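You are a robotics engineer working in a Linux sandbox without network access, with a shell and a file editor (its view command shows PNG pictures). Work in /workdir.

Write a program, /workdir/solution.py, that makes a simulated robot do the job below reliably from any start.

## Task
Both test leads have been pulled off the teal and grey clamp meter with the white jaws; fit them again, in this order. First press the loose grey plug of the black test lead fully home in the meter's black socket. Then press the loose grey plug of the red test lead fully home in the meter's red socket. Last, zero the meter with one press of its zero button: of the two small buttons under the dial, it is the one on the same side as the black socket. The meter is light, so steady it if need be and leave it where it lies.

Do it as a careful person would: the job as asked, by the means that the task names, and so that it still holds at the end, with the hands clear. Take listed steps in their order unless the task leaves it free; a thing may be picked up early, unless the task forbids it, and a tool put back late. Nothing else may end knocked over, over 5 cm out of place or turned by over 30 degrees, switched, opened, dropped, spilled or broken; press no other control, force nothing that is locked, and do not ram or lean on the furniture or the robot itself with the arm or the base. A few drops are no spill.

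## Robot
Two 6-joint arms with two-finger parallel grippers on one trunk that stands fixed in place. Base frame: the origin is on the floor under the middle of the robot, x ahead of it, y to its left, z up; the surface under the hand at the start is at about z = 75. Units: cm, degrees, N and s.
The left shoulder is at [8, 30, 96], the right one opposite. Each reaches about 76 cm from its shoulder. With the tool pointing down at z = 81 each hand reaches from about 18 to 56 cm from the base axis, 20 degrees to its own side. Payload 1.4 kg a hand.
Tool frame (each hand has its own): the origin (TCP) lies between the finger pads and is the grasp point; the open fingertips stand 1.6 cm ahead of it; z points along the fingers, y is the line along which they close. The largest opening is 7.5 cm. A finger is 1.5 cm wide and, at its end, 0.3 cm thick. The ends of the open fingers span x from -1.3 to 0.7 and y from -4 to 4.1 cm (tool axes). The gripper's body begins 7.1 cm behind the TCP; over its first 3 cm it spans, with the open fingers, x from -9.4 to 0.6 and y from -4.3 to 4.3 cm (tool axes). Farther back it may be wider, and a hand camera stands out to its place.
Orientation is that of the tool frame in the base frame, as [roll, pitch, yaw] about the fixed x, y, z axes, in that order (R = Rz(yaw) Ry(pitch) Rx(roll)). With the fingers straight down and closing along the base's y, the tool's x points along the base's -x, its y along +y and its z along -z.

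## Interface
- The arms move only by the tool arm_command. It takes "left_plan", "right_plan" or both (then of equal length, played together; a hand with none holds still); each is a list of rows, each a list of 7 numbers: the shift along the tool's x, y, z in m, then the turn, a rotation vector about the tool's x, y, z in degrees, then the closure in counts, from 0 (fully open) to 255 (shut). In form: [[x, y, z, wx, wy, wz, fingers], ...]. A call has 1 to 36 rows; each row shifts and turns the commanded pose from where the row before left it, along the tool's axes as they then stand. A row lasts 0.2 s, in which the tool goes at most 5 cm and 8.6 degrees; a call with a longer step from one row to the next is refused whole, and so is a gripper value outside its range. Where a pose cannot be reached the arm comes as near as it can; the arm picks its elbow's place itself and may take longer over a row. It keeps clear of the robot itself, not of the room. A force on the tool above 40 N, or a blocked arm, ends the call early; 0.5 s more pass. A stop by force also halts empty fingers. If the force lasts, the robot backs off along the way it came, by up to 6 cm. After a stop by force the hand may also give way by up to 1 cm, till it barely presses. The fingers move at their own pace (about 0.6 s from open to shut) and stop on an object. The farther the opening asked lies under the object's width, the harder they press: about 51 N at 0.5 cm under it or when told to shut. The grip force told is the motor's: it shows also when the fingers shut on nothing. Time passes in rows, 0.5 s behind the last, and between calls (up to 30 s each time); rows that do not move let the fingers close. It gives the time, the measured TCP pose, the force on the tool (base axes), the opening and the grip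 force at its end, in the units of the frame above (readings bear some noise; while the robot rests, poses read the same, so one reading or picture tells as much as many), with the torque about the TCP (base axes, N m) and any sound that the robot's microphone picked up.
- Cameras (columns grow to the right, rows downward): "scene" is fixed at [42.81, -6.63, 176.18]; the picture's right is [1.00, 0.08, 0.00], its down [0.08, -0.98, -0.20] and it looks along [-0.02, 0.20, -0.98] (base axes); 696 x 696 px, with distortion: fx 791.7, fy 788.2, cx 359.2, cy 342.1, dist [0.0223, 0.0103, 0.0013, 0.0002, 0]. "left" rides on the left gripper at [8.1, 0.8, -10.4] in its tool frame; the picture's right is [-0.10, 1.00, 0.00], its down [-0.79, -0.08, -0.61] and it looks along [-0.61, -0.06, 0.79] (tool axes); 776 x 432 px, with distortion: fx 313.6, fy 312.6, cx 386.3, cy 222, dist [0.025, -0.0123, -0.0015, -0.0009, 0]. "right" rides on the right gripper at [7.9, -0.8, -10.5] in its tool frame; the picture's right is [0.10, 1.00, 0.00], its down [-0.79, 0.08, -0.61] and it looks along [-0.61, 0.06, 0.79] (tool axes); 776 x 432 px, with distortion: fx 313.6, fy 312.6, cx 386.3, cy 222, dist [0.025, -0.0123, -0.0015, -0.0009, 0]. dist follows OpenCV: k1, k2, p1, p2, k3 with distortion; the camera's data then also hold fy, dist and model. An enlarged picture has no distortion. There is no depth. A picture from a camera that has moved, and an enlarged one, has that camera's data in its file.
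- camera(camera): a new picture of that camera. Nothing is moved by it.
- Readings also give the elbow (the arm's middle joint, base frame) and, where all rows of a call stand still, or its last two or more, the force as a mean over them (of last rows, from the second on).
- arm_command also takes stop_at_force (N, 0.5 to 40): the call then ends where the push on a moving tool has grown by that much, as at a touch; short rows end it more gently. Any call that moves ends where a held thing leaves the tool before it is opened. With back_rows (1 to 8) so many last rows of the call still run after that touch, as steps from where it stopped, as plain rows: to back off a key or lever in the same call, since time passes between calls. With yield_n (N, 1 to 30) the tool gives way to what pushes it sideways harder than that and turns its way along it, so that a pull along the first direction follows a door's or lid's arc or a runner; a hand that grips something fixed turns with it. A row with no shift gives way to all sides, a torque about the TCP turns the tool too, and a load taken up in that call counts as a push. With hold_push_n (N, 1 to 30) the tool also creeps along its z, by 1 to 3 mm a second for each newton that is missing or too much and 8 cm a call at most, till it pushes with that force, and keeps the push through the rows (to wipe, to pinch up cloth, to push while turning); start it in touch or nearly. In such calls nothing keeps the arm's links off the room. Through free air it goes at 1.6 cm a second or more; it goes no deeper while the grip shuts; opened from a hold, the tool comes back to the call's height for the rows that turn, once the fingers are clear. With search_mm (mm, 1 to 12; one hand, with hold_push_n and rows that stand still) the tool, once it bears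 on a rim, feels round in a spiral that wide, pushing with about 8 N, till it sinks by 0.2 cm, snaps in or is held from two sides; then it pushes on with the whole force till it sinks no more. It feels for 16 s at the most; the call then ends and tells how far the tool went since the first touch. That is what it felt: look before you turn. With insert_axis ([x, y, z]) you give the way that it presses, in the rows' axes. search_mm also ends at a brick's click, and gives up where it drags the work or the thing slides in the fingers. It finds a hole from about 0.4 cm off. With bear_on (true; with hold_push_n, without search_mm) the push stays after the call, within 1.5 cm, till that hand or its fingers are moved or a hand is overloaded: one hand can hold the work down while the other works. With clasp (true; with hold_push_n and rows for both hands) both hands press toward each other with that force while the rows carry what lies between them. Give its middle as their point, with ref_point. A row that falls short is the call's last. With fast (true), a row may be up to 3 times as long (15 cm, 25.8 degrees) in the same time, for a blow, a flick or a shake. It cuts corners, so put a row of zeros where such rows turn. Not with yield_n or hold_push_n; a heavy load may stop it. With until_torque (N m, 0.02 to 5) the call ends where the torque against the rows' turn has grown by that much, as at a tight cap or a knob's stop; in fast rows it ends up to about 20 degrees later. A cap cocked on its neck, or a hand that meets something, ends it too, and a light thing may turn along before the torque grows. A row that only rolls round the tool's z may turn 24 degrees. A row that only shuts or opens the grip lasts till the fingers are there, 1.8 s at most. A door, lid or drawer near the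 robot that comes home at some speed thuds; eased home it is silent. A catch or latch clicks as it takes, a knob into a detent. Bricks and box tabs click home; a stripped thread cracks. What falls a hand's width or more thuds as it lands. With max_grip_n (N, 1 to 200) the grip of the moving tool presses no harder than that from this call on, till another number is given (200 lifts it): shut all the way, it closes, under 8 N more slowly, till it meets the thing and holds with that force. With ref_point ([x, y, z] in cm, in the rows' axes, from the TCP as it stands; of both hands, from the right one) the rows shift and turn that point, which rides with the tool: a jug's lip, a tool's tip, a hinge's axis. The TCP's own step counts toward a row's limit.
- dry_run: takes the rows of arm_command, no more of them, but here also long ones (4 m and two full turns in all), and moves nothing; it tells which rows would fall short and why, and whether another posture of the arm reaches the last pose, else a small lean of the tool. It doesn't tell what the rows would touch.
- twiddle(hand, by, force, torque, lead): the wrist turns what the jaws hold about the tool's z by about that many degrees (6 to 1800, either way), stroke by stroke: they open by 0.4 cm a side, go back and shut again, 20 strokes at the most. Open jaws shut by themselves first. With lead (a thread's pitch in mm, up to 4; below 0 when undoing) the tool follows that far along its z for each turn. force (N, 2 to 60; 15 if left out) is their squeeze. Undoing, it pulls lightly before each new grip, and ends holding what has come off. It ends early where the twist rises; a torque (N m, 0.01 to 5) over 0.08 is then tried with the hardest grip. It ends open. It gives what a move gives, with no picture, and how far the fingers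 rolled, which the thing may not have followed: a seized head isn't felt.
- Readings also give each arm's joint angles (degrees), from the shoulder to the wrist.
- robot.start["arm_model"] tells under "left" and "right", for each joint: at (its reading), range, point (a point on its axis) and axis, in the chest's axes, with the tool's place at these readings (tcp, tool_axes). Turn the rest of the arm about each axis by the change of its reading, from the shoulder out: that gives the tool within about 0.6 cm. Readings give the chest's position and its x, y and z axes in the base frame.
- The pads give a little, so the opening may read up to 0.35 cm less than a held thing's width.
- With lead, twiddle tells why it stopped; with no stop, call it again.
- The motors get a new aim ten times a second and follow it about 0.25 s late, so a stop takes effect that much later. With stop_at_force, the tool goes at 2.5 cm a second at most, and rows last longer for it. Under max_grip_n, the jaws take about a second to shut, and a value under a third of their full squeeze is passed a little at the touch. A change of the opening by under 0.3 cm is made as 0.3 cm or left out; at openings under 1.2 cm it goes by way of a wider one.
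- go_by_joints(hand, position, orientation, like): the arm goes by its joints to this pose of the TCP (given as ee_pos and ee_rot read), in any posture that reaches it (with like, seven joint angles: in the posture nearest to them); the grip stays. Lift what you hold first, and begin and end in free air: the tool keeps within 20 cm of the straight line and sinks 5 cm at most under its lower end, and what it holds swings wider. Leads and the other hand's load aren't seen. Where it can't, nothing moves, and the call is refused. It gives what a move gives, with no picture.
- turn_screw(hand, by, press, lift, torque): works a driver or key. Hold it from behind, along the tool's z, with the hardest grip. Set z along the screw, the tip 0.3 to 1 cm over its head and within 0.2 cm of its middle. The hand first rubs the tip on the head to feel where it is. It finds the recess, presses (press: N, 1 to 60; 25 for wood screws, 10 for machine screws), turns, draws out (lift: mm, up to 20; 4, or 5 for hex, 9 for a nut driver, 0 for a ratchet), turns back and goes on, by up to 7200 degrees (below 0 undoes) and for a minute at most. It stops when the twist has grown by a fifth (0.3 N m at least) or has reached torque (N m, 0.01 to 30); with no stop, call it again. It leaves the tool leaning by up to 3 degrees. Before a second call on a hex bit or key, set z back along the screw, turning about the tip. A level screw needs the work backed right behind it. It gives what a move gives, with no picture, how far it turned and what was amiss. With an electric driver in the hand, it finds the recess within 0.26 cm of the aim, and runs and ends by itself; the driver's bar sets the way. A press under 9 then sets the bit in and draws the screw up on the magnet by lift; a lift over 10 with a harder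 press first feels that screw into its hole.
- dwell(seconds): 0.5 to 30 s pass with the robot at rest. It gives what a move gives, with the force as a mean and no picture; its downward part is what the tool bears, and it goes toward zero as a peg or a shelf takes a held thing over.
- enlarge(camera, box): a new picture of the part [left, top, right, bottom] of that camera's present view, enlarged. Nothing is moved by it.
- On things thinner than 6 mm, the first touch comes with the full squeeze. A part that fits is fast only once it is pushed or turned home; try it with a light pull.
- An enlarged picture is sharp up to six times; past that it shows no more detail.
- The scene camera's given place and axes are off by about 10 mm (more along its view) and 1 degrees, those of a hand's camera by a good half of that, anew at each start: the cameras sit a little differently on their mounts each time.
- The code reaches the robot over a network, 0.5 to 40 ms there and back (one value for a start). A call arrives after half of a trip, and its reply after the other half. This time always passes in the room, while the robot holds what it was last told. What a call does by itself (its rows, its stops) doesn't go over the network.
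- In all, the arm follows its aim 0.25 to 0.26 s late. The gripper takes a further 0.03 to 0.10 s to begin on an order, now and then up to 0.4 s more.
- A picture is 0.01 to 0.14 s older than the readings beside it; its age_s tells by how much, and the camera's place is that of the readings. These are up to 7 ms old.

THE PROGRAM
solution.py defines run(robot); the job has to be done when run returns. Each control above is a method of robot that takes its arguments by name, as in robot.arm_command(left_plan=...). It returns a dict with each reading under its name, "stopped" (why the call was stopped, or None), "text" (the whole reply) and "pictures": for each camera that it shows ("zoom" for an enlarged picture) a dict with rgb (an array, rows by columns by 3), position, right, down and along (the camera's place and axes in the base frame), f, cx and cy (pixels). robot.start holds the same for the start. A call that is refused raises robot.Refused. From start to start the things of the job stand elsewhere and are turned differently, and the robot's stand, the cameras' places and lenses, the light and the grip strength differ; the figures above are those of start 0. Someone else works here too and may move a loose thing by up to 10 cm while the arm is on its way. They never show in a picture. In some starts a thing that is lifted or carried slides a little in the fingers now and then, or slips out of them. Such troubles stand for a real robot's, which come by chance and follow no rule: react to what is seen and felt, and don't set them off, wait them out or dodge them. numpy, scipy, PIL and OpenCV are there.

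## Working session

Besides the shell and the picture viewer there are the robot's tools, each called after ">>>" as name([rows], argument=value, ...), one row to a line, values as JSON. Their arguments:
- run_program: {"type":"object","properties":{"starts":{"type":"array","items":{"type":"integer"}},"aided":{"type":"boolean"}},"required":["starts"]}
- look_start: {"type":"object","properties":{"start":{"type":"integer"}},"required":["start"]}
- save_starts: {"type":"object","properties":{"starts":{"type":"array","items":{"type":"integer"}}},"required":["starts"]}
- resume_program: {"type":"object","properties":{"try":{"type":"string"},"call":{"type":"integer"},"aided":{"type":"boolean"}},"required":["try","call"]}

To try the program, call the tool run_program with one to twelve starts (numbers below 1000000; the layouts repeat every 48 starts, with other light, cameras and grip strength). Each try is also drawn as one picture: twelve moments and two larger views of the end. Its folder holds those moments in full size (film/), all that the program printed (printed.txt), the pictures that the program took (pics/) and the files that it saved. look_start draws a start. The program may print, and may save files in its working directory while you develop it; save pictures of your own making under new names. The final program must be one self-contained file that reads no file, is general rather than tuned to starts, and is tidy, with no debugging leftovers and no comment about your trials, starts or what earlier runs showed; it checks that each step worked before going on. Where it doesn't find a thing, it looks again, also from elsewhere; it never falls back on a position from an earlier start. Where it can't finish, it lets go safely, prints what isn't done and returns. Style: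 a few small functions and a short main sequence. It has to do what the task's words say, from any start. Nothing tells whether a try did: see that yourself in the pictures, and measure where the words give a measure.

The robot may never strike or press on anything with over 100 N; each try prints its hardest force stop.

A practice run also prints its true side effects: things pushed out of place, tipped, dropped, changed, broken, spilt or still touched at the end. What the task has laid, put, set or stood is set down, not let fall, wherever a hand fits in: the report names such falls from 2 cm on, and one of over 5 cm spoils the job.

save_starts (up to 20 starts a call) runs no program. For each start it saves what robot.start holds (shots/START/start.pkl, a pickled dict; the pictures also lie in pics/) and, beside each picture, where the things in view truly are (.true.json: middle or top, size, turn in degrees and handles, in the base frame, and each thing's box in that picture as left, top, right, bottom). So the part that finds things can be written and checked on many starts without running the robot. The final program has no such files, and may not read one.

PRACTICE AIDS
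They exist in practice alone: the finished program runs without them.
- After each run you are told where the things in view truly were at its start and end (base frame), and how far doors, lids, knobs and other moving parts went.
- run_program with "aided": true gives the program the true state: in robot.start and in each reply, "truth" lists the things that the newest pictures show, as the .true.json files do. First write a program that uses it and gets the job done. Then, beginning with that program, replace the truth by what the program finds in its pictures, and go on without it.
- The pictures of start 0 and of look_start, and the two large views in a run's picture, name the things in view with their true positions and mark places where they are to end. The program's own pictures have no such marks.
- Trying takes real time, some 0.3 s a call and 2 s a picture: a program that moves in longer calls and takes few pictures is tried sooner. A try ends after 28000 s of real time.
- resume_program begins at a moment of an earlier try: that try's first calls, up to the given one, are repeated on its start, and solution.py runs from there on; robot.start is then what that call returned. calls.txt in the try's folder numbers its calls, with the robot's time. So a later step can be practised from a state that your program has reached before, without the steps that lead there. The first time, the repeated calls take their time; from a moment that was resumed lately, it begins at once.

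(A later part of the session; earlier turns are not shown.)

>>> run_program(starts=[324,325,326,327,328,329,330,331,332,333,334,335])

```text
start 324: the program ran to its end; ended at 979 s after 401 calls; force stops 0; side effects: meter red plug was dropped, not set down; picture: runs/043_start324/film.png
truly, at the start (base frame, cm): black meter plug middle [43.5, -5.8, 76.1], turned -28.0 degrees; clamp meter middle [51.5, 5.3, 76.5], turned 1.0 degrees; red meter plug middle [31.4, -7.8, 75.6], turned 173.0 degrees; meter zero button middle [50.4, -1.2, 78.1], slid to -0.0 (shut 0.0, open 0.1); red hook-up wire middle [46.8, -28.6, 78.3]; blue hook-up wire middle [46.3, -28.4, 78.1]; circuit board middle [43.6, -36.6, 78.6], turned 177.0 degrees; black hook-up wire middle [47.0, -28.6, 78.0]; board holder middle [43.6, -36.6, 77.9], turned 177.0 degrees; orange hook-up wire middle [47.5, -28.8, 77.7]; red test probe middle [38.1, -28.0, 75.6], turned -87.0 degrees; black test probe middle [41.0, -26.7, 75.6], turned -85.0 degrees; teal hook-up wire middle [47.8, -28.9, 77.4]; probe station middle [42.8, -40.5, 76.4], turned 176.0 degrees; needle point three middle [44.6, -43.0, 78.8], turned to 0.2 degrees (shut 0.0, open -6.0); ribbon cable middle [52.2, -27.6, 77.0], turned to 0.1 degrees (shut 0.0, open 80.0)
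truly, at the end (base frame, cm): black meter plug middle [50.0, -6.0, 79.7], turned -125.0 degrees; clamp meter middle [51.3, 5.3, 76.5], turned 0.0 degrees; meter zero button middle [50.2, -1.2, 78.1], slid to -0.0 (shut 0.0, open 0.1); probe needle seven middle [36.8, -49.1, 78.9], slid to 0.0 (shut 0.0, open 1.2); needle post seven middle [38.1, -45.4, 78.7], turned to 0.0 degrees (shut 0.0, open 25.0); probe needle six middle [38.3, -49.5, 79.0], slid to 0.0 (shut 0.0, open 1.2); probe needle five middle [39.2, -49.4, 78.9], slid to 0.0 (shut 0.0, open 1.2); needle post six middle [39.5, -45.5, 78.7], turned to 0.0 degrees (shut 0.0, open 25.0); needle post five middle [40.9, -45.5, 78.7], turned to 0.0 degrees (shut 0.0, open 25.0); probe needle four middle [42.2, -45.4, 78.9], slid to 0.0 (shut 0.0, open 1.2); probe needle three middle [42.0, -50.6, 79.0], slid to 0.0 (shut 0.0, open 0.4); needle post four middle [42.4, -45.7, 78.7], turned to 0.0 degrees (shut 0.0, open 25.0); test lead clip middle [43.6, -51.4, 79.7], turned 176.0 degrees; needle post three middle [43.9, -45.8, 78.7], turned to 0.0 degrees (shut 0.0, open 25.0); probe needle two middle [43.8, -50.6, 79.0], slid to 0.0 (shut 0.0, open 0.4); needle point three middle [44.6, -43.0, 78.8], turned to 0.2 degrees (shut 0.0, open -6.0)
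truly, parts that move: meter zero button slides from 0 (shut) to 1 (open) mm: -0 at the start, -0 to -0 on the way, -0 at the end; needle point three turns from 0 (shut) to -6 (open) degrees: 0.2 at the start, 0.2 to 0.2 on the way, 0.2 at the end; ribbon cable turns from 0 (shut) to 80 (open) degrees: 0.1 at the start, -0.1 to 0.1 on the way, -0 at the end; ribbon cable turns from 0 (shut) to 80 (open) degrees: -0.1 at the start, -0.1 to -0.1 on the way, -0.1 at the end; ribbon cable turns from 0 (shut) to 80 (open) degrees: -0 at the start, -0 to -0 on the way, -0 at the end; probe needle seven slides from 0 (shut) to 12 (open) mm: 0 at the start, 0 to 0 on the way, 0 at the end; needle post seven turns from 0 (shut) to 25 (open) degrees: 0 at the start, 0 to 0 on the way, 0 at the end; probe needle six slides from 0 (shut) to 12 (open) mm: 0 at the start, 0 to 0 on the way, 0 at the end

start 325: the program ran to its end; ended at 207 s after 150 calls; force stops 0; side effects: none; picture: runs/043_start325/film.png
truly, at the start (base frame, cm): black meter plug middle [28.0, 7.7, 76.4], turned 33.0 degrees; clamp meter middle [54.5, -5.4, 76.5], turned -94.0 degrees; red meter plug middle [37.4, -10.9, 75.7], turned 9.0 degrees; meter zero button middle [48.1, -3.9, 78.1], slid to -0.0 (shut 0.0, open 0.1); circuit board middle [38.6, -31.6, 78.6], turned 177.0 degrees; board holder middle [38.6, -31.6, 77.9], turned 177.0 degrees; needle point three middle [39.6, -38.0, 78.8], turned to 0.2 degrees (shut 0.0, open -6.0); red hook-up wire middle [41.8, -23.6, 78.2]; needle point two middle [40.9, -38.2, 78.8], turned to 0.2 degrees (shut 0.0, open -6.0); black hook-up wire middle [42.0, -23.7, 78.0]; probe station middle [37.8, -35.5, 76.4], turned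 176.0 degrees; needle point one middle [41.9, -38.2, 78.8], turned to 0.2 degrees (shut 0.0, open -6.0); blue hook-up wire middle [41.3, -23.4, 77.9]; orange hook-up wire middle [42.5, -23.8, 77.7]; teal hook-up wire middle [42.8, -23.9, 77.4]; probe needle four middle [37.2, -40.4, 78.9], slid to 0.0 (shut 0.0, open 1.2)
truly, at the end (base frame, cm): black meter plug middle [44.3, -2.5, 79.7], turned 80.0 degrees; clamp meter middle [54.4, -5.5, 76.5], turned -94.0 degrees; red meter plug middle [44.9, -7.8, 79.0], turned -48.0 degrees; meter zero button middle [48.1, -3.9, 78.1], slid to -0.0 (shut 0.0, open 0.1); probe needle seven middle [31.8, -44.1, 78.9], slid to 0.0 (shut 0.0, open 1.2); probe needle six middle [33.3, -44.5, 79.0], slid to 0.0 (shut 0.0, open 1.2); probe needle five middle [34.2, -44.4, 78.9], slid to 0.0 (shut 0.0, open 1.2); needle post seven middle [33.1, -40.4, 78.7], turned to 0.0 degrees (shut 0.0, open 25.0); needle post six middle [34.5, -40.5, 78.7], turned to 0.0 degrees (shut 0.0, open 25.0); probe needle three middle [37.0, -45.6, 79.0], slid to 0.0 (shut 0.0, open 0.4); needle post five middle [35.9, -40.5, 78.7], turned to 0.0 degrees (shut 0.0, open 25.0); test lead clip middle [38.6, -46.4, 79.7], turned 176.0 degrees; probe needle four middle [37.2, -40.4, 78.9], slid to 0.0 (shut 0.0, open 1.2); needle post four middle [37.4, -40.7, 78.7], turned to 0.0 degrees (shut 0.0, open 25.0); probe needle two middle [38.8, -45.6, 79.0], slid to 0.0 (shut 0.0, open 0.4); needle post three middle [38.9, -40.8, 78.7], turned to 0.0 degrees (shut 0.0, open 25.0)
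truly, parts that move: meter zero button slides from 0 (shut) to 1 (open) mm: -0 at the start, -0 to 0.8 on the way, -0 at the end; needle point three turns from 0 (shut) to -6 (open) degrees: 0.2 at the start, 0.2 to 0.2 on the way, 0.2 at the end; needle point two turns from 0 (shut) to -6 (open) degrees: 0.2 at the start, 0.2 to 0.2 on the way, 0.2 at the end; needle point one turns from 0 (shut) to -6 (open) degrees: 0.2 at the start, 0.2 to 0.2 on the way, 0.2 at the end; probe needle four slides from 0 (shut) to 12 (open) mm: 0 at the start, 0 to 0 on the way, 0 at the end; ribbon cable turns from 0 (shut) to 80 (open) degrees: -0 at the start, -0 to -0 on the way, -0 at the end; ribbon cable turns from 0 (shut) to 80 (open) degrees: -0.1 at the start, -0.1 to -0.1 on the way, -0.1 at the end; meter hold button slides from 0 (shut) to 1 (open) mm: -0 at the start, -0 to -0 on the way, -0 at the end

start 326: the program ran to its end; ended at 680 s after 325 calls; force stops 0; side effects: none; picture: runs/043_start326/film.png
truly, at the start (base frame, cm): black meter plug middle [36.2, 9.8, 76.3], turned -128.0 degrees; clamp meter middle [39.3, -5.9, 76.5], turned 97.0 degrees; red meter plug middle [27.3, -13.9, 74.0], turned -157.0 degrees; meter zero button middle [45.9, -6.2, 78.1], slid to -0.0 (shut 0.0, open 0.1); blue hook-up wire middle [46.3, -28.4, 78.1]; red hook-up wire middle [46.8, -28.6, 78.3]; black hook-up wire middle [47.0, -28.6, 78.0]; circuit board middle [43.6, -36.6, 78.6], turned 177.0 degrees; board holder middle [43.6, -36.6, 77.9], turned 177.0 degrees; red test probe middle [38.1, -28.0, 75.6], turned -87.0 degrees; orange hook-up wire middle [47.5, -28.8, 77.7]; black test probe middle [41.0, -26.7, 75.6], turned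 -85.0 degrees; teal hook-up wire middle [47.8, -28.9, 77.4]; probe station middle [42.8, -40.5, 76.4], turned 176.0 degrees; needle point three middle [44.6, -43.0, 78.8], turned to 0.2 degrees (shut 0.0, open -6.0); ribbon cable middle [52.2, -27.6, 77.0], turned to 0.2 degrees (shut 0.0, open 80.0)
truly, at the end (base frame, cm): black meter plug middle [49.4, -6.9, 79.7], turned -113.0 degrees; clamp meter middle [39.4, -5.8, 76.5], turned 98.0 degrees; red meter plug middle [50.4, -4.5, 79.0], turned -13.0 degrees; meter zero button middle [45.9, -6.1, 78.1], slid to -0.0 (shut 0.0, open 0.1); probe needle seven middle [36.8, -49.1, 78.9], slid to 0.0 (shut 0.0, open 1.2); needle post seven middle [38.1, -45.4, 78.7], turned to 0.0 degrees (shut 0.0, open 25.0); probe needle six middle [38.3, -49.5, 79.0], slid to 0.0 (shut 0.0, open 1.2); needle post six middle [39.5, -45.5, 78.7], turned to 0.0 degrees (shut 0.0, open 25.0); probe needle five middle [39.2, -49.4, 78.9], slid to 0.0 (shut 0.0, open 1.2); needle post five middle [40.9, -45.5, 78.7], turned to 0.0 degrees (shut 0.0, open 25.0); probe needle four middle [42.2, -45.4, 78.9], slid to 0.0 (shut 0.0, open 1.2); needle post four middle [42.4, -45.7, 78.7], turned to 0.0 degrees (shut 0.0, open 25.0); probe needle three middle [42.0, -50.6, 79.0], slid to 0.0 (shut 0.0, open 0.4); test lead clip middle [43.6, -51.4, 79.7], turned 176.0 degrees; needle post three middle [43.9, -45.8, 78.7], turned to 0.0 degrees (shut 0.0, open 25.0); probe needle two middle [43.8, -50.6, 79.0], slid to 0.0 (shut 0.0, open 0.4)
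truly, parts that move: meter zero button slides from 0 (shut) to 1 (open) mm: -0 at the start, -0 to 0.7 on the way, -0 at the end; needle point three turns from 0 (shut) to -6 (open) degrees: 0.2 at the start, 0.2 to 0.2 on the way, 0.2 at the end; ribbon cable turns from 0 (shut) to 80 (open) degrees: 0.2 at the start, -0.1 to 0.2 on the way, -0.1 at the end; clamp jaw trigger turns from 0 (shut) to 18 (open) degrees: -0 at the start, -0 to -0 on the way, -0 at the end; meter dial turns from 0 (shut) to 105 (open) degrees: 35 at the start, 35 to 35 on the way, 35 at the end; probe needle seven slides from 0 (shut) to 12 (open) mm: 0 at the start, 0 to 0 on the way, 0 at the end; needle post seven turns from 0 (shut) to 25 (open) degrees: 0 at the start, 0 to 0 on the way, 0 at the end; probe needle six slides from 0 (shut) to 12 (open) mm: 0 at the start, 0 to 0 on the way, 0 at the end

start 327: the program ran to its end; ended at 262 s after 166 calls; force stops 0; side effects: none; picture: runs/043_start327/film.png
truly, at the start (base frame, cm): black meter plug middle [31.5, 5.1, 76.4], turned -30.0 degrees; clamp meter middle [45.6, 10.0, 76.5], turned 38.0 degrees; red meter plug middle [31.2, -10.6, 75.7], turned 45.0 degrees; meter zero button middle [48.7, 4.3, 78.1], slid to -0.0 (shut 0.0, open 0.1); circuit board middle [43.6, -31.6, 78.6], turned 177.0 degrees; board holder middle [43.6, -31.6, 77.9], turned 177.0 degrees; probe station middle [42.8, -35.5, 76.4], turned 176.0 degrees; needle point three middle [44.6, -38.0, 78.8], turned to 0.2 degrees (shut 0.0, open -6.0); red hook-up wire middle [46.8, -23.6, 78.3]; blue hook-up wire middle [46.3, -23.4, 78.1]; needle point two middle [45.9, -38.2, 78.8], turned to 0.2 degrees (shut 0.0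, open -6.0); black hook-up wire middle [47.0, -23.6, 78.0]; probe needle four middle [42.2, -40.4, 78.9], slid to 0.0 (shut 0.0, open 1.2); needle post six middle [39.5, -40.5, 78.7], turned to 0.0 degrees (shut 0.0, open 25.0); needle post seven middle [38.1, -40.4, 78.7], turned to 0.0 degrees (shut 0.0, open 25.0); needle post five middle [40.9, -40.5, 78.7], turned to 0.0 degrees (shut 0.0, open 25.0)
truly, at the end (base frame, cm): black meter plug middle [49.7, 0.7, 79.7], turned -167.0 degrees; clamp meter middle [45.5, 10.0, 76.5], turned 38.0 degrees; red meter plug middle [53.5, 1.3, 79.0], turned -31.0 degrees; meter zero button middle [48.6, 4.2, 78.1], slid to -0.0 (shut 0.0, open 0.1); probe needle seven middle [36.8, -44.1, 78.9], slid to 0.0 (shut 0.0, open 1.2); probe needle six middle [38.3, -44.5, 79.0], slid to 0.0 (shut 0.0, open 1.2); needle post seven middle [38.1, -40.4, 78.7], turned to 0.0 degrees (shut 0.0, open 25.0); probe needle five middle [39.2, -44.4, 78.9], slid to 0.0 (shut 0.0, open 1.2); needle post six middle [39.5, -40.5, 78.7], turned to 0.0 degrees (shut 0.0, open 25.0); needle post five middle [40.9, -40.5, 78.7], turned to 0.0 degrees (shut 0.0, open 25.0); probe needle three middle [42.0, -45.6, 79.0], slid to 0.0 (shut 0.0, open 0.4); probe needle four middle [42.2, -40.4, 78.9], slid to 0.0 (shut 0.0, open 1.2); test lead clip middle [43.6, -46.4, 79.7], turned 176.0 degrees; needle post four middle [42.4, -40.7, 78.7], turned to 0.0 degrees (shut 0.0, open 25.0); probe needle two middle [43.8, -45.6, 79.0], slid to 0.0 (shut 0.0, open 0.4); red test lead middle [35.2, -57.5, 75.9]
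truly, parts that move: meter zero button slides from 0 (shut) to 1 (open) mm: -0 at the start, -0 to 0.6 on the way, -0 at the end; needle point three turns from 0 (shut) to -6 (open) degrees: 0.2 at the start, 0.2 to 0.2 on the way, 0.2 at the end; needle point two turns from 0 (shut) to -6 (open) degrees: 0.2 at the start, 0.2 to 0.2 on the way, 0.2 at the end; probe needle four slides from 0 (shut) to 12 (open) mm: 0 at the start, 0 to 0 on the way, 0 at the end; needle post six turns from 0 (shut) to 25 (open) degrees: 0 at the start, 0 to 0 on the way, 0 at the end; needle post seven turns from 0 (shut) to 25 (open) degrees: 0 at the start, 0 to 0 on the way, 0 at the end; needle post five turns from 0 (shut) to 25 (open) degrees: 0 at the start, 0 to 0 on the way, 0 at the end; probe needle seven slides from 0 (shut) to 12 (open) mm: 0 at the start, 0 to 0 on the way, 0 at the end

start 328: the program ran to its end; ended at 450 s after 230 calls; force stops 0; side effects: none; picture: runs/043_start328/film.png
truly, at the start (base frame, cm): black meter plug middle [33.1, 12.3, 76.4], turned -27.0 degrees; clamp meter middle [62.5, 0.0, 76.6], turned -65.0 degrees; red meter plug middle [42.6, -8.5, 75.6], turned 126.0 degrees; meter zero button middle [56.2, -1.7, 78.4], slid to -0.0 (shut 0.0, open 0.1); needle post six middle [39.5, -35.5, 78.7], turned to 0.0 degrees (shut 0.0, open 25.0); probe needle four middle [42.2, -35.4, 78.9], slid to 0.0 (shut 0.0, open 1.2); needle post seven middle [38.1, -35.4, 78.7], turned to 0.0 degrees (shut 0.0, open 25.0); needle post five middle [40.9, -35.5, 78.7], turned to 0.0 degrees (shut 0.0, open 25.0); needle point three middle [44.6, -33.0, 78.8], turned to 0.2 degrees (shut 0.0, open -6.0); needle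 post four middle [42.4, -35.7, 78.7], turned to 0.0 degrees (shut 0.0, open 25.0); circuit board middle [43.6, -26.6, 78.6], turned 177.0 degrees; probe station middle [42.8, -30.5, 76.4], turned 176.0 degrees; needle point two middle [45.9, -33.2, 78.8], turned to 0.2 degrees (shut 0.0, open -6.0); needle post three middle [43.9, -35.8, 78.7], turned to 0.0 degrees (shut 0.0, open 25.0); board holder middle [43.6, -26.6, 77.9], turned 177.0 degrees; needle point one middle [46.9, -33.2, 78.8], turned to 0.2 degrees (shut 0.0, open -6.0)
truly, at the end (base frame, cm): black meter plug middle [52.7, 0.6, 80.0], turned 63.0 degrees; clamp meter middle [62.4, 0.9, 76.7], turned -75.0 degrees; red meter plug middle [51.4, -3.2, 79.4], turned -143.0 degrees; meter zero button middle [56.0, 0.2, 78.4], slid to -0.0 (shut 0.0, open 0.1); probe needle seven middle [36.8, -39.1, 78.9], slid to 0.0 (shut 0.0, open 1.2); probe needle six middle [38.3, -39.5, 79.0], slid to 0.0 (shut 0.0, open 1.2); probe needle five middle [39.2, -39.4, 78.9], slid to 0.0 (shut 0.0, open 1.2); red test lead middle [35.2, -52.5, 75.9]; needle post seven middle [38.1, -35.4, 78.7], turned to 0.0 degrees (shut 0.0, open 25.0); needle post six middle [39.5, -35.5, 78.7], turned to 0.0 degrees (shut 0.0, open 25.0); probe needle three middle [42.0, -40.6, 79.0], slid to 0.0 (shut 0.0, open 0.4); test lead clip middle [43.6, -41.4, 79.7], turned 176.0 degrees; needle post five middle [40.9, -35.5, 78.7], turned to 0.0 degrees (shut 0.0, open 25.0); probe needle two middle [43.8, -40.6, 79.0], slid to 0.0 (shut 0.0, open 0.4); probe needle four middle [42.2, -35.4, 78.9], slid to 0.0 (shut 0.0, open 1.2); crocodile clip lever middle [41.7, -44.0, 75.7], turned to -0.0 degrees (shut 0.0, open 20.0)
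truly, parts that move: meter zero button slides from 0 (shut) to 1 (open) mm: -0 at the start, -0 to 0.8 on the way, -0 at the end; needle post six turns from 0 (shut) to 25 (open) degrees: 0 at the start, 0 to 0 on the way, 0 at the end; probe needle four slides from 0 (shut) to 12 (open) mm: 0 at the start, 0 to 0 on the way, 0 at the end; needle post seven turns from 0 (shut) to 25 (open) degrees: 0 at the start, 0 to 0 on the way, 0 at the end; needle post five turns from 0 (shut) to 25 (open) degrees: 0 at the start, 0 to 0 on the way, 0 at the end; needle point three turns from 0 (shut) to -6 (open) degrees: 0.2 at the start, 0.2 to 0.2 on the way, 0.2 at the end; needle post four turns from 0 (shut) to 25 (open) degrees: 0 at the start, 0 to 0 on the way, 0 at the end; needle point two turns from 0 (shut) to -6 (open) degrees: 0.2 at the start, 0.2 to 0.2 on the way, 0.2 at the end

start 329: the program ran to its end; ended at 367 s after 214 calls; force stops 0; side effects: none; picture: runs/043_start329/film.png
truly, at the start (base frame, cm): black meter plug middle [49.8, 5.1, 76.4], turned -157.0 degrees; clamp meter middle [47.4, -4.4, 76.5], turned 88.0 degrees; red meter plug middle [35.2, -13.0, 75.7], turned 152.0 degrees; meter zero button middle [53.8, -5.7, 78.1], slid to -0.0 (shut 0.0, open 0.1); circuit board middle [43.6, -31.6, 78.6], turned 177.0 degrees; board holder middle [43.6, -31.6, 77.9], turned 177.0 degrees; probe station middle [42.8, -35.5, 76.4], turned 176.0 degrees; needle point three middle [44.6, -38.0, 78.8], turned to 0.2 degrees (shut 0.0, open -6.0); needle point two middle [45.9, -38.2, 78.8], turned to 0.2 degrees (shut 0.0, open -6.0); red hook-up wire middle [46.8, -23.6, 78.3]; blue hook-up wire middle [46.3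, -23.4, 78.1]; probe needle four middle [42.2, -40.4, 78.9], slid to 0.0 (shut 0.0, open 1.2); needle post six middle [39.5, -40.5, 78.7], turned to 0.0 degrees (shut 0.0, open 25.0); needle post seven middle [38.1, -40.4, 78.7], turned to 0.0 degrees (shut 0.0, open 25.0); black hook-up wire middle [47.0, -23.6, 78.0]; needle post five middle [40.9, -40.5, 78.7], turned to 0.0 degrees (shut 0.0, open 25.0)
truly, at the end (base frame, cm): black meter plug middle [56.6, -7.1, 79.7], turned -167.0 degrees; clamp meter middle [47.8, -4.7, 76.5], turned 86.0 degrees; red meter plug middle [56.6, -2.8, 79.0], turned 162.0 degrees; meter zero button middle [54.2, -6.2, 78.1], slid to -0.0 (shut 0.0, open 0.1); probe needle seven middle [36.8, -44.1, 78.9], slid to 0.0 (shut 0.0, open 1.2); probe needle six middle [38.3, -44.5, 79.0], slid to 0.0 (shut 0.0, open 1.2); needle post seven middle [38.1, -40.4, 78.7], turned to 0.0 degrees (shut 0.0, open 25.0); probe needle five middle [39.2, -44.4, 78.9], slid to 0.0 (shut 0.0, open 1.2); needle post six middle [39.5, -40.5, 78.7], turned to 0.0 degrees (shut 0.0, open 25.0); needle post five middle [40.9, -40.5, 78.7], turned to 0.0 degrees (shut 0.0, open 25.0); probe needle three middle [42.0, -45.6, 79.0], slid to 0.0 (shut 0.0, open 0.4); probe needle four middle [42.2, -40.4, 78.9], slid to 0.0 (shut 0.0, open 1.2); needle post four middle [42.4, -40.7, 78.7], turned to 0.0 degrees (shut 0.0, open 25.0); test lead clip middle [43.6, -46.4, 79.7], turned 176.0 degrees; probe needle two middle [43.8, -45.6, 79.0], slid to 0.0 (shut 0.0, open 0.4); needle post three middle [43.9, -40.8, 78.7], turned to 0.0 degrees (shut 0.0, open 25.0)
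truly, parts that move: meter zero button slides from 0 (shut) to 1 (open) mm: -0 at the start, -0 to 0.8 on the way, -0 at the end; needle point three turns from 0 (shut) to -6 (open) degrees: 0.2 at the start, 0.2 to 0.2 on the way, 0.2 at the end; needle point two turns from 0 (shut) to -6 (open) degrees: 0.2 at the start, 0.2 to 0.2 on the way, 0.2 at the end; probe needle four slides from 0 (shut) to 12 (open) mm: 0 at the start, 0 to 0 on the way, 0 at the end; needle post six turns from 0 (shut) to 25 (open) degrees: 0 at the start, 0 to 0 on the way, 0 at the end; needle post seven turns from 0 (shut) to 25 (open) degrees: 0 at the start, 0 to 0 on the way, 0 at the end; needle post five turns from 0 (shut) to 25 (open) degrees: 0 at the start, 0 to 0 on the way, 0 at the end; clamp jaw trigger turns from 0 (shut) to 18 (open) degrees: -0 at the start, -0 to -0 on the way, -0 at the end

start 330: the program ran to its end; ended at 901 s after 391 calls; force stops 0; side effects: meter red plug is still touched; meter black lead is still touched; picture: runs/043_start330/film.png
truly, at the start (base frame, cm): black meter plug middle [35.1, 8.2, 76.4], turned 116.0 degrees; clamp meter middle [53.6, 5.0, 76.5], turned 1.0 degrees; red meter plug middle [31.8, -8.8, 75.5], turned 123.0 degrees; meter zero button middle [52.7, -1.4, 78.1], slid to -0.0 (shut 0.0, open 0.1); needle post six middle [39.5, -35.5, 78.7], turned to 0.0 degrees (shut 0.0, open 25.0); probe needle four middle [42.2, -35.4, 78.9], slid to 0.0 (shut 0.0, open 1.2); needle post seven middle [38.1, -35.4, 78.7], turned to 0.0 degrees (shut 0.0, open 25.0); needle point three middle [44.6, -33.0, 78.8], turned to 0.2 degrees (shut 0.0, open -6.0); needle post five middle [40.9,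 -35.5, 78.7], turned to 0.0 degrees (shut 0.0, open 25.0); circuit board middle [43.6, -26.6, 78.6], turned 177.0 degrees; needle post four middle [42.4, -35.7, 78.7], turned to 0.0 degrees (shut 0.0, open 25.0); probe station middle [42.8, -30.5, 76.4], turned 176.0 degrees; board holder middle [43.6, -26.6, 77.9], turned 177.0 degrees; needle point two middle [45.9, -33.2, 78.8], turned to 0.2 degrees (shut 0.0, open -6.0); needle post three middle [43.9, -35.8, 78.7], turned to 0.0 degrees (shut 0.0, open 25.0); needle point one middle [46.9, -33.2, 78.8], turned to 0.2 degrees (shut 0.0, open -6.0)
truly, at the end (base frame, cm): black meter plug middle [51.2, -5.5, 79.7], turned -176.0 degrees; clamp meter middle [53.5, 5.0, 76.5], turned -1.0 degrees; red meter plug middle [41.5, -3.8, 83.3], turned 165.0 degrees; meter zero button middle [52.3, -1.4, 78.1], slid to -0.0 (shut 0.0, open 0.1); meter dial middle [53.4, 1.6, 78.5], turned to 35.0 degrees (shut 0.0, open 105.0); debug adapter middle [51.5, -11.3, 76.4], turned -179.0 degrees; black test probe middle [40.9, -16.6, 75.6], turned -84.0 degrees; meter hold button middle [54.5, -1.4, 78.1], slid to -0.0 (shut 0.0, open 0.1); ribbon cable middle [51.3, -13.8, 76.4], turned to -0.9 degrees (shut 0.0, open 80.0); blue hook-up wire middle [46.3, -18.4, 78.1]; red test probe middle [38.1, -18.0, 75.6], turned -87.0 degrees; red hook-up wire middle [46.8, -18.6, 78.3]; black hook-up wire middle [47.0, -18.7, 78.0]; clamp jaw trigger middle [50.3, 8.1, 76.5], turned to -0.0 degrees (shut 0.0, open 18.0); ribbon cable middle [51.3, -15.5, 76.6], turned to 0.5 degrees (shut 0.0, open 80.0); orange hook-up wire middle [47.5, -18.8, 77.7]
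truly, parts that move: meter zero button slides from 0 (shut) to 1 (open) mm: -0 at the start, -0 to -0 on the way, -0 at the end; needle post six turns from 0 (shut) to 25 (open) degrees: 0 at the start, 0 to 0 on the way, 0 at the end; probe needle four slides from 0 (shut) to 12 (open) mm: 0 at the start, 0 to 0 on the way, 0 at the end; needle post seven turns from 0 (shut) to 25 (open) degrees: 0 at the start, 0 to 0 on the way, 0 at the end; needle point three turns from 0 (shut) to -6 (open) degrees: 0.2 at the start, 0.2 to 0.2 on the way, 0.2 at the end; needle post five turns from 0 (shut) to 25 (open) degrees: 0 at the start, 0 to 0 on the way, 0 at the end; needle post four turns from 0 (shut) to 25 (open) degrees: 0 at the start, 0 to 0 on the way, 0 at the end; needle point two turns from 0 (shut) to -6 (open) degrees: 0.2 at the start, 0.2 to 0.2 on the way, 0.2 at the end

start 331: the program ran to its end; ended at 207 s after 149 calls; force stops 0; side effects: none; picture: runs/043_start331/film.png
truly, at the start (base frame, cm): black meter plug middle [37.9, 14.3, 76.4], turned 115.0 degrees; clamp meter middle [58.3, -10.4, 76.5], turned -78.0 degrees; red meter plug middle [37.9, -13.0, 75.5], turned 11.0 degrees; meter zero button middle [51.8, -10.6, 78.1], slid to -0.0 (shut 0.0, open 0.1); blue hook-up wire middle [46.3, -28.4, 78.1]; red hook-up wire middle [46.8, -28.6, 78.3]; circuit board middle [43.6, -36.6, 78.6], turned 177.0 degrees; black hook-up wire middle [47.0, -28.6, 78.0]; red test probe middle [38.1, -28.0, 75.6], turned -87.0 degrees; black test probe middle [41.0, -26.7, 75.6], turned -85.0 degrees; board holder middle [43.6, -36.6, 77.9], turned 177.0 degrees; orange hook-up wire middle [47.5, -28.8, 77.7];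 teal hook-up wire middle [47.8, -28.9, 77.4]; probe station middle [42.8, -40.5, 76.4], turned 176.0 degrees; needle point three middle [44.6, -43.0, 78.8], turned to 0.2 degrees (shut 0.0, open -6.0); ribbon cable middle [52.2, -27.6, 77.0], turned to 0.1 degrees (shut 0.0, open 80.0)
truly, at the end (base frame, cm): black meter plug middle [47.6, -10.2, 79.7], turned 89.0 degrees; clamp meter middle [58.0, -10.5, 76.5], turned -78.0 degrees; red meter plug middle [48.9, -15.4, 79.0], turned -51.0 degrees; meter zero button middle [51.5, -10.7, 78.1], slid to -0.0 (shut 0.0, open 0.1); probe needle seven middle [36.8, -49.1, 78.9], slid to 0.0 (shut 0.0, open 1.2); needle post seven middle [38.1, -45.4, 78.7], turned to 0.0 degrees (shut 0.0, open 25.0); probe needle six middle [38.3, -49.5, 79.0], slid to 0.0 (shut 0.0, open 1.2); probe needle five middle [39.2, -49.4, 78.9], slid to 0.0 (shut 0.0, open 1.2); needle post six middle [39.5, -45.5, 78.7], turned to 0.0 degrees (shut 0.0, open 25.0); needle post five middle [40.9, -45.5, 78.7], turned to 0.0 degrees (shut 0.0, open 25.0); probe needle four middle [42.2, -45.4, 78.9], slid to 0.0 (shut 0.0, open 1.2); probe needle three middle [42.0, -50.6, 79.0], slid to 0.0 (shut 0.0, open 0.4); needle post four middle [42.4, -45.7, 78.7], turned to 0.0 degrees (shut 0.0, open 25.0); test lead clip middle [43.6, -51.4, 79.7], turned 176.0 degrees; needle post three middle [43.9, -45.8, 78.7], turned to 0.0 degrees (shut 0.0, open 25.0); probe needle two middle [43.8, -50.6, 79.0], slid to 0.0 (shut 0.0, open 0.4)
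truly, parts that move: meter zero button slides from 0 (shut) to 1 (open) mm: -0 at the start, -0 to 0.7 on the way, -0 at the end; needle point three turns from 0 (shut) to -6 (open) degrees: 0.2 at the start, 0.2 to 0.2 on the way, 0.2 at the end; ribbon cable turns from 0 (shut) to 80 (open) degrees: 0.1 at the start, -0.1 to 0.1 on the way, -0.1 at the end; ribbon cable turns from 0 (shut) to 80 (open) degrees: -0.1 at the start, -0.1 to -0.1 on the way, -0.1 at the end; ribbon cable turns from 0 (shut) to 80 (open) degrees: -0 at the start, -0 to -0 on the way, -0 at the end; meter hold button slides from 0 (shut) to 1 (open) mm: -0 at the start, -0 to -0 on the way, -0 at the end; meter dial turns from 0 (shut) to 105 (open) degrees: 35 at the start, 35 to 35 on the way, 35 at the end; probe needle seven slides from 0 (shut) to 12 (open) mm: 0 at the start, 0 to 0 on the way, 0 at the end

start 332: the program ran to its end; ended at 245 s after 166 calls; force stops 0; side effects: none; picture: runs/043_start332/film.png
truly, at the start (base frame, cm): black meter plug middle [41.5, 6.8, 76.4], turned -70.0 degrees; clamp meter middle [56.9, 2.4, 76.7], turned -2.0 degrees; red meter plug middle [45.7, -8.1, 75.7], turned -114.0 degrees; meter zero button middle [55.6, -3.9, 78.5], slid to -0.0 (shut 0.0, open 0.1); red test probe middle [43.1, -28.0, 75.6], turned -87.0 degrees; black test probe middle [46.0, -26.7, 75.6], turned -85.0 degrees; circuit board middle [48.6, -36.6, 78.6], turned 177.0 degrees; board holder middle [48.6, -36.6, 77.9], turned 177.0 degrees; blue hook-up wire middle [51.3, -28.4, 78.1]; red hook-up wire middle [51.8, -28.6, 78.3]; black hook-up wire middle [52.0, -28.6, 78.0]; orange hook-up wire middle [52.5, -28.8, 77.7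]; teal hook-up wire middle [52.8, -28.9, 77.4]; probe station middle [47.8, -40.5, 76.4], turned 176.0 degrees; needle post seven middle [43.1, -45.4, 78.7], turned to 0.0 degrees (shut 0.0, open 25.0); needle post six middle [44.5, -45.5, 78.7], turned to 0.0 degrees (shut 0.0, open 25.0)
truly, at the end (base frame, cm): black meter plug middle [54.2, -7.7, 80.1], turned 166.0 degrees; clamp meter middle [56.9, 2.3, 76.7], turned -3.0 degrees; red meter plug middle [57.1, -9.3, 79.4], turned -82.0 degrees; meter zero button middle [55.5, -4.0, 78.5], slid to -0.0 (shut 0.0, open 0.1); probe needle seven middle [41.8, -49.1, 78.9], slid to 0.0 (shut 0.0, open 1.2); needle post seven middle [43.1, -45.4, 78.7], turned to 0.0 degrees (shut 0.0, open 25.0); probe needle six middle [43.3, -49.5, 79.0], slid to 0.0 (shut 0.0, open 1.2); probe needle five middle [44.2, -49.4, 78.9], slid to 0.0 (shut 0.0, open 1.2); needle post six middle [44.5, -45.5, 78.7], turned to 0.0 degrees (shut 0.0, open 25.0); probe needle four middle [47.2, -45.4, 78.9], slid to 0.0 (shut 0.0, open 1.2); probe needle three middle [47.0, -50.6, 79.0], slid to 0.0 (shut 0.0, open 0.4); test lead clip middle [48.6, -51.4, 79.7], turned 176.0 degrees; probe needle two middle [48.8, -50.6, 79.0], slid to 0.0 (shut 0.0, open 0.4); probe station middle [47.8, -40.5, 76.4], turned 176.0 degrees; needle point three middle [49.6, -43.0, 78.8], turned to 0.2 degrees (shut 0.0, open -6.0); red test lead middle [40.2, -62.5, 75.9]
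truly, parts that move: meter zero button slides from 0 (shut) to 1 (open) mm: -0 at the start, -0 to 1 on the way, -0 at the end; needle post seven turns from 0 (shut) to 25 (open) degrees: 0 at the start, 0 to 0 on the way, 0 at the end; needle post six turns from 0 (shut) to 25 (open) degrees: 0 at the start, 0 to 0 on the way, 0 at the end; ribbon cable turns from 0 (shut) to 80 (open) degrees: -0.1 at the start, -0.1 to -0.1 on the way, -0.1 at the end; probe needle seven slides from 0 (shut) to 12 (open) mm: 0 at the start, 0 to 0 on the way, 0 at the end; probe needle six slides from 0 (shut) to 12 (open) mm: 0 at the start, 0 to 0 on the way, 0 at the end; probe needle five slides from 0 (shut) to 12 (open) mm: 0 at the start, 0 to 0 on the way, 0 at the end; needle post five turns from 0 (shut) to 25 (open) degrees: 0 at the start, 0 to 0 on the way, 0 at the end

start 333: the program ran to its end; ended at 386 s after 212 calls; force stops 0; side effects: none; picture: runs/043_start333/film.png
truly, at the start (base frame, cm): black meter plug middle [35.3, -8.4, 76.4], turned -15.0 degrees; clamp meter middle [55.5, 2.3, 76.6], turned 3.0 degrees; red meter plug middle [48.4, -19.2, 75.7], turned -58.0 degrees; meter zero button middle [54.7, -4.2, 78.4], slid to -0.0 (shut 0.0, open 0.1); red test probe middle [43.1, -28.0, 75.6], turned -87.0 degrees; black test probe middle [46.0, -26.7, 75.6], turned -85.0 degrees; circuit board middle [48.6, -36.6, 78.6], turned 177.0 degrees; board holder middle [48.6, -36.6, 77.9], turned 177.0 degrees; blue hook-up wire middle [51.3, -28.4, 78.1]; red hook-up wire middle [51.8, -28.6, 78.3]; black hook-up wire middle [52.0, -28.6, 78.0]; orange hook-up wire middle [52.5, -28.8, 77.7]; teal hook-up wire middle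 [52.8, -28.9, 77.4]; probe station middle [47.8, -40.5, 76.4], turned 176.0 degrees; black meter lead middle [39.7, -23.9, 71.9]; needle post seven middle [43.1, -45.4, 78.7], turned to 0.0 degrees (shut 0.0, open 25.0)
truly, at the end (base frame, cm): black meter plug middle [54.2, -6.0, 80.0], turned 38.0 degrees; clamp meter middle [55.1, 2.6, 76.6], turned -3.0 degrees; red meter plug middle [55.2, -9.1, 79.4], turned -78.0 degrees; meter zero button middle [53.6, -3.8, 78.4], slid to -0.0 (shut 0.0, open 0.1); probe needle seven middle [41.8, -49.1, 78.9], slid to 0.0 (shut 0.0, open 1.2); needle post seven middle [43.1, -45.4, 78.7], turned to 0.0 degrees (shut 0.0, open 25.0); probe needle six middle [43.3, -49.5, 79.0], slid to 0.0 (shut 0.0, open 1.2); needle post six middle [44.5, -45.5, 78.7], turned to 0.0 degrees (shut 0.0, open 25.0); probe needle five middle [44.2, -49.4, 78.9], slid to 0.0 (shut 0.0, open 1.2); probe needle four middle [47.2, -45.4, 78.9], slid to 0.0 (shut 0.0, open 1.2); probe needle three middle [47.0, -50.6, 79.0], slid to 0.0 (shut 0.0, open 0.4); test lead clip middle [48.6, -51.4, 79.7], turned 176.0 degrees; probe needle two middle [48.8, -50.6, 79.0], slid to 0.0 (shut 0.0, open 0.4); probe station middle [47.8, -40.5, 76.4], turned 176.0 degrees; needle point three middle [49.6, -43.0, 78.8], turned to 0.2 degrees (shut 0.0, open -6.0); leather desk pad middle [41.5, 59.8, 75.1], turned 180.0 degrees
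truly, parts that move: meter zero button slides from 0 (shut) to 1 (open) mm: -0 at the start, -0 to -0 on the way, -0 at the end; needle post seven turns from 0 (shut) to 25 (open) degrees: 0 at the start, 0 to 0 on the way, 0 at the end; ribbon cable turns from 0 (shut) to 80 (open) degrees: -0.1 at the start, -0.1 to -0.1 on the way, -0.1 at the end; probe needle seven slides from 0 (shut) to 12 (open) mm: 0 at the start, 0 to 0 on the way, 0 at the end; probe needle six slides from 0 (shut) to 12 (open) mm: 0 at the start, 0 to 0 on the way, 0 at the end; probe needle five slides from 0 (shut) to 12 (open) mm: 0 at the start, 0 to 0 on the way, 0 at the end; needle post six turns from 0 (shut) to 25 (open) degrees: 0 at the start, 0 to 0 on the way, 0 at the end; needle post five turns from 0 (shut) to 25 (open) degrees: 0 at the start, 0 to 0 on the way, 0 at the end

start 334: the program ran to its end; ended at 220 s after 156 calls; force stops 0; side effects: none; picture: runs/043_start334/film.png
truly, at the start (base frame, cm): black meter plug middle [43.7, -0.3, 76.3], turned 125.0 degrees; clamp meter middle [55.0, 16.2, 76.5], turned 8.0 degrees; red meter plug middle [35.3, -5.7, 75.7], turned -33.0 degrees; meter zero button middle [54.9, 9.6, 78.1], slid to -0.0 (shut 0.0, open 0.1); circuit board middle [48.6, -31.6, 78.6], turned 177.0 degrees; board holder middle [48.6, -31.6, 77.9], turned 177.0 degrees; needle post seven middle [43.1, -40.4, 78.7], turned to 0.0 degrees (shut 0.0, open 25.0); needle post six middle [44.5, -40.5, 78.7], turned to 0.0 degrees (shut 0.0, open 25.0); probe station middle [47.8, -35.5, 76.4], turned 176.0 degrees; red test probe middle [43.1, -23.0, 75.6], turned -87.0 degrees; needle post five middle [45.9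, -40.5, 78.7], turned to 0.0 degrees (shut 0.0, open 25.0); probe needle four middle [47.2, -40.4, 78.9], slid to 0.0 (shut 0.0, open 1.2); needle point three middle [49.6, -38.0, 78.8], turned to 0.2 degrees (shut 0.0, open -6.0); needle post four middle [47.4, -40.7, 78.7], turned to 0.0 degrees (shut 0.0, open 25.0); black test probe middle [46.0, -21.7, 75.6], turned -85.0 degrees; blue hook-up wire middle [51.3, -23.4, 78.1]
truly, at the end (base frame, cm): black meter plug middle [54.1, 6.0, 79.7], turned 157.0 degrees; clamp meter middle [55.0, 16.0, 76.5], turned 8.0 degrees; red meter plug middle [58.1, 4.5, 79.0], turned -49.0 degrees; meter zero button middle [54.9, 9.4, 78.1], slid to -0.0 (shut 0.0, open 0.1); probe needle seven middle [41.8, -44.1, 78.9], slid to 0.0 (shut 0.0, open 1.2); probe needle six middle [43.3, -44.5, 79.0], slid to 0.0 (shut 0.0, open 1.2); needle post seven middle [43.1, -40.4, 78.7], turned to 0.0 degrees (shut 0.0, open 25.0); probe needle five middle [44.2, -44.4, 78.9], slid to 0.0 (shut 0.0, open 1.2); needle post six middle [44.5, -40.5, 78.7], turned to 0.0 degrees (shut 0.0, open 25.0); needle post five middle [45.9, -40.5, 78.7], turned to 0.0 degrees (shut 0.0, open 25.0); probe needle three middle [47.0, -45.6, 79.0], slid to 0.0 (shut 0.0, open 0.4); red test lead middle [40.2, -57.5, 75.9]; probe needle four middle [47.2, -40.4, 78.9], slid to 0.0 (shut 0.0, open 1.2); needle post four middle [47.4, -40.7, 78.7], turned to 0.0 degrees (shut 0.0, open 25.0); test lead clip middle [48.6, -46.4, 79.7], turned 176.0 degrees; probe needle two middle [48.8, -45.6, 79.0], slid to 0.0 (shut 0.0, open 0.4)
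truly, parts that move: meter zero button slides from 0 (shut) to 1 (open) mm: -0 at the start, -0 to 1 on the way, -0 at the end; needle post seven turns from 0 (shut) to 25 (open) degrees: 0 at the start, 0 to 0 on the way, 0 at the end; needle post six turns from 0 (shut) to 25 (open) degrees: 0 at the start, 0 to 0 on the way, 0 at the end; needle post five turns from 0 (shut) to 25 (open) degrees: 0 at the start, 0 to 0 on the way, 0 at the end; probe needle four slides from 0 (shut) to 12 (open) mm: 0 at the start, 0 to 0 on the way, 0 at the end; needle point three turns from 0 (shut) to -6 (open) degrees: 0.2 at the start, 0.2 to 0.2 on the way, 0.2 at the end; needle post four turns from 0 (shut) to 25 (open) degrees: 0 at the start, 0 to 0 on the way, 0 at the end; probe needle seven slides from 0 (shut) to 12 (open) mm: 0 at the start, 0 to 0 on the way, 0 at the end

start 335: the program ran to its end; ended at 296 s after 181 calls; force stops 0; side effects: none; picture: runs/043_start335/film.png
truly, at the start (base frame, cm): black meter plug middle [38.7, -4.9, 76.4], turned -138.0 degrees; clamp meter middle [68.4, -6.9, 76.8], turned -87.0 degrees; red meter plug middle [31.6, -1.3, 75.6], turned -152.0 degrees; meter zero button middle [61.8, -6.0, 78.3], slid to -0.0 (shut 0.0, open 0.1); circuit board middle [43.6, -31.6, 78.6], turned 177.0 degrees; board holder middle [43.6, -31.6, 77.9], turned 177.0 degrees; probe station middle [42.8, -35.5, 76.4], turned 176.0 degrees; needle point three middle [44.6, -38.0, 78.8], turned to 0.2 degrees (shut 0.0, open -6.0); red hook-up wire middle [46.8, -23.6, 78.3]; blue hook-up wire middle [46.3, -23.4, 78.1]; needle point two middle [45.9, -38.2, 78.8], turned to 0.2 degrees (shut 0.0, open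 -6.0); black hook-up wire middle [47.0, -23.6, 78.0]; probe needle four middle [42.2, -40.4, 78.9], slid to 0.0 (shut 0.0, open 1.2); needle post seven middle [38.1, -40.4, 78.7], turned to 0.0 degrees (shut 0.0, open 25.0); needle post six middle [39.5, -40.5, 78.7], turned to 0.0 degrees (shut 0.0, open 25.0); needle post five middle [40.9, -40.5, 78.7], turned to 0.0 degrees (shut 0.0, open 25.0)
truly, at the end (base frame, cm): black meter plug middle [57.1, -6.0, 79.8], turned 163.0 degrees; clamp meter middle [68.4, -6.8, 76.8], turned -88.0 degrees; red meter plug middle [56.7, -8.5, 79.4], turned -138.0 degrees; meter zero button middle [61.9, -5.8, 78.3], slid to -0.0 (shut 0.0, open 0.1); probe needle seven middle [36.8, -44.1, 78.9], slid to 0.0 (shut 0.0, open 1.2); probe needle six middle [38.3, -44.5, 79.0], slid to 0.0 (shut 0.0, open 1.2); needle post seven middle [38.1, -40.4, 78.7], turned to 0.0 degrees (shut 0.0, open 25.0); probe needle five middle [39.2, -44.4, 78.9], slid to 0.0 (shut 0.0, open 1.2); needle post six middle [39.5, -40.5, 78.7], turned to 0.0 degrees (shut 0.0, open 25.0); needle post five middle [40.9, -40.5, 78.7], turned to 0.0 degrees (shut 0.0, open 25.0); probe needle three middle [42.0, -45.6, 79.0], slid to 0.0 (shut 0.0, open 0.4); probe needle four middle [42.2, -40.4, 78.9], slid to 0.0 (shut 0.0, open 1.2); test lead clip middle [43.6, -46.4, 79.7], turned 176.0 degrees; needle post four middle [42.4, -40.7, 78.7], turned to 0.0 degrees (shut 0.0, open 25.0); probe needle two middle [43.8, -45.6, 79.0], slid to 0.0 (shut 0.0, open 0.4); red test lead middle [35.2, -57.5, 75.9]
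truly, parts that move: meter zero button slides from 0 (shut) to 1 (open) mm: -0 at the start, -0 to 0.9 on the way, -0 at the end; needle point three turns from 0 (shut) to -6 (open) degrees: 0.2 at the start, 0.2 to 0.2 on the way, 0.2 at the end; needle point two turns from 0 (shut) to -6 (open) degrees: 0.2 at the start, 0.2 to 0.2 on the way, 0.2 at the end; probe needle four slides from 0 (shut) to 12 (open) mm: 0 at the start, 0 to 0 on the way, 0 at the end; needle post seven turns from 0 (shut) to 25 (open) degrees: 0 at the start, 0 to 0 on the way, 0 at the end; needle post six turns from 0 (shut) to 25 (open) degrees: 0 at the start, 0 to 0 on the way, 0 at the end; needle post five turns from 0 (shut) to 25 (open) degrees: 0 at the start, 0 to 0 on the way, 0 at the end; ribbon cable turns from 0 (shut) to 80 (open) degrees: -0 at the start, -0 to -0 on the way, -0 at the end
```

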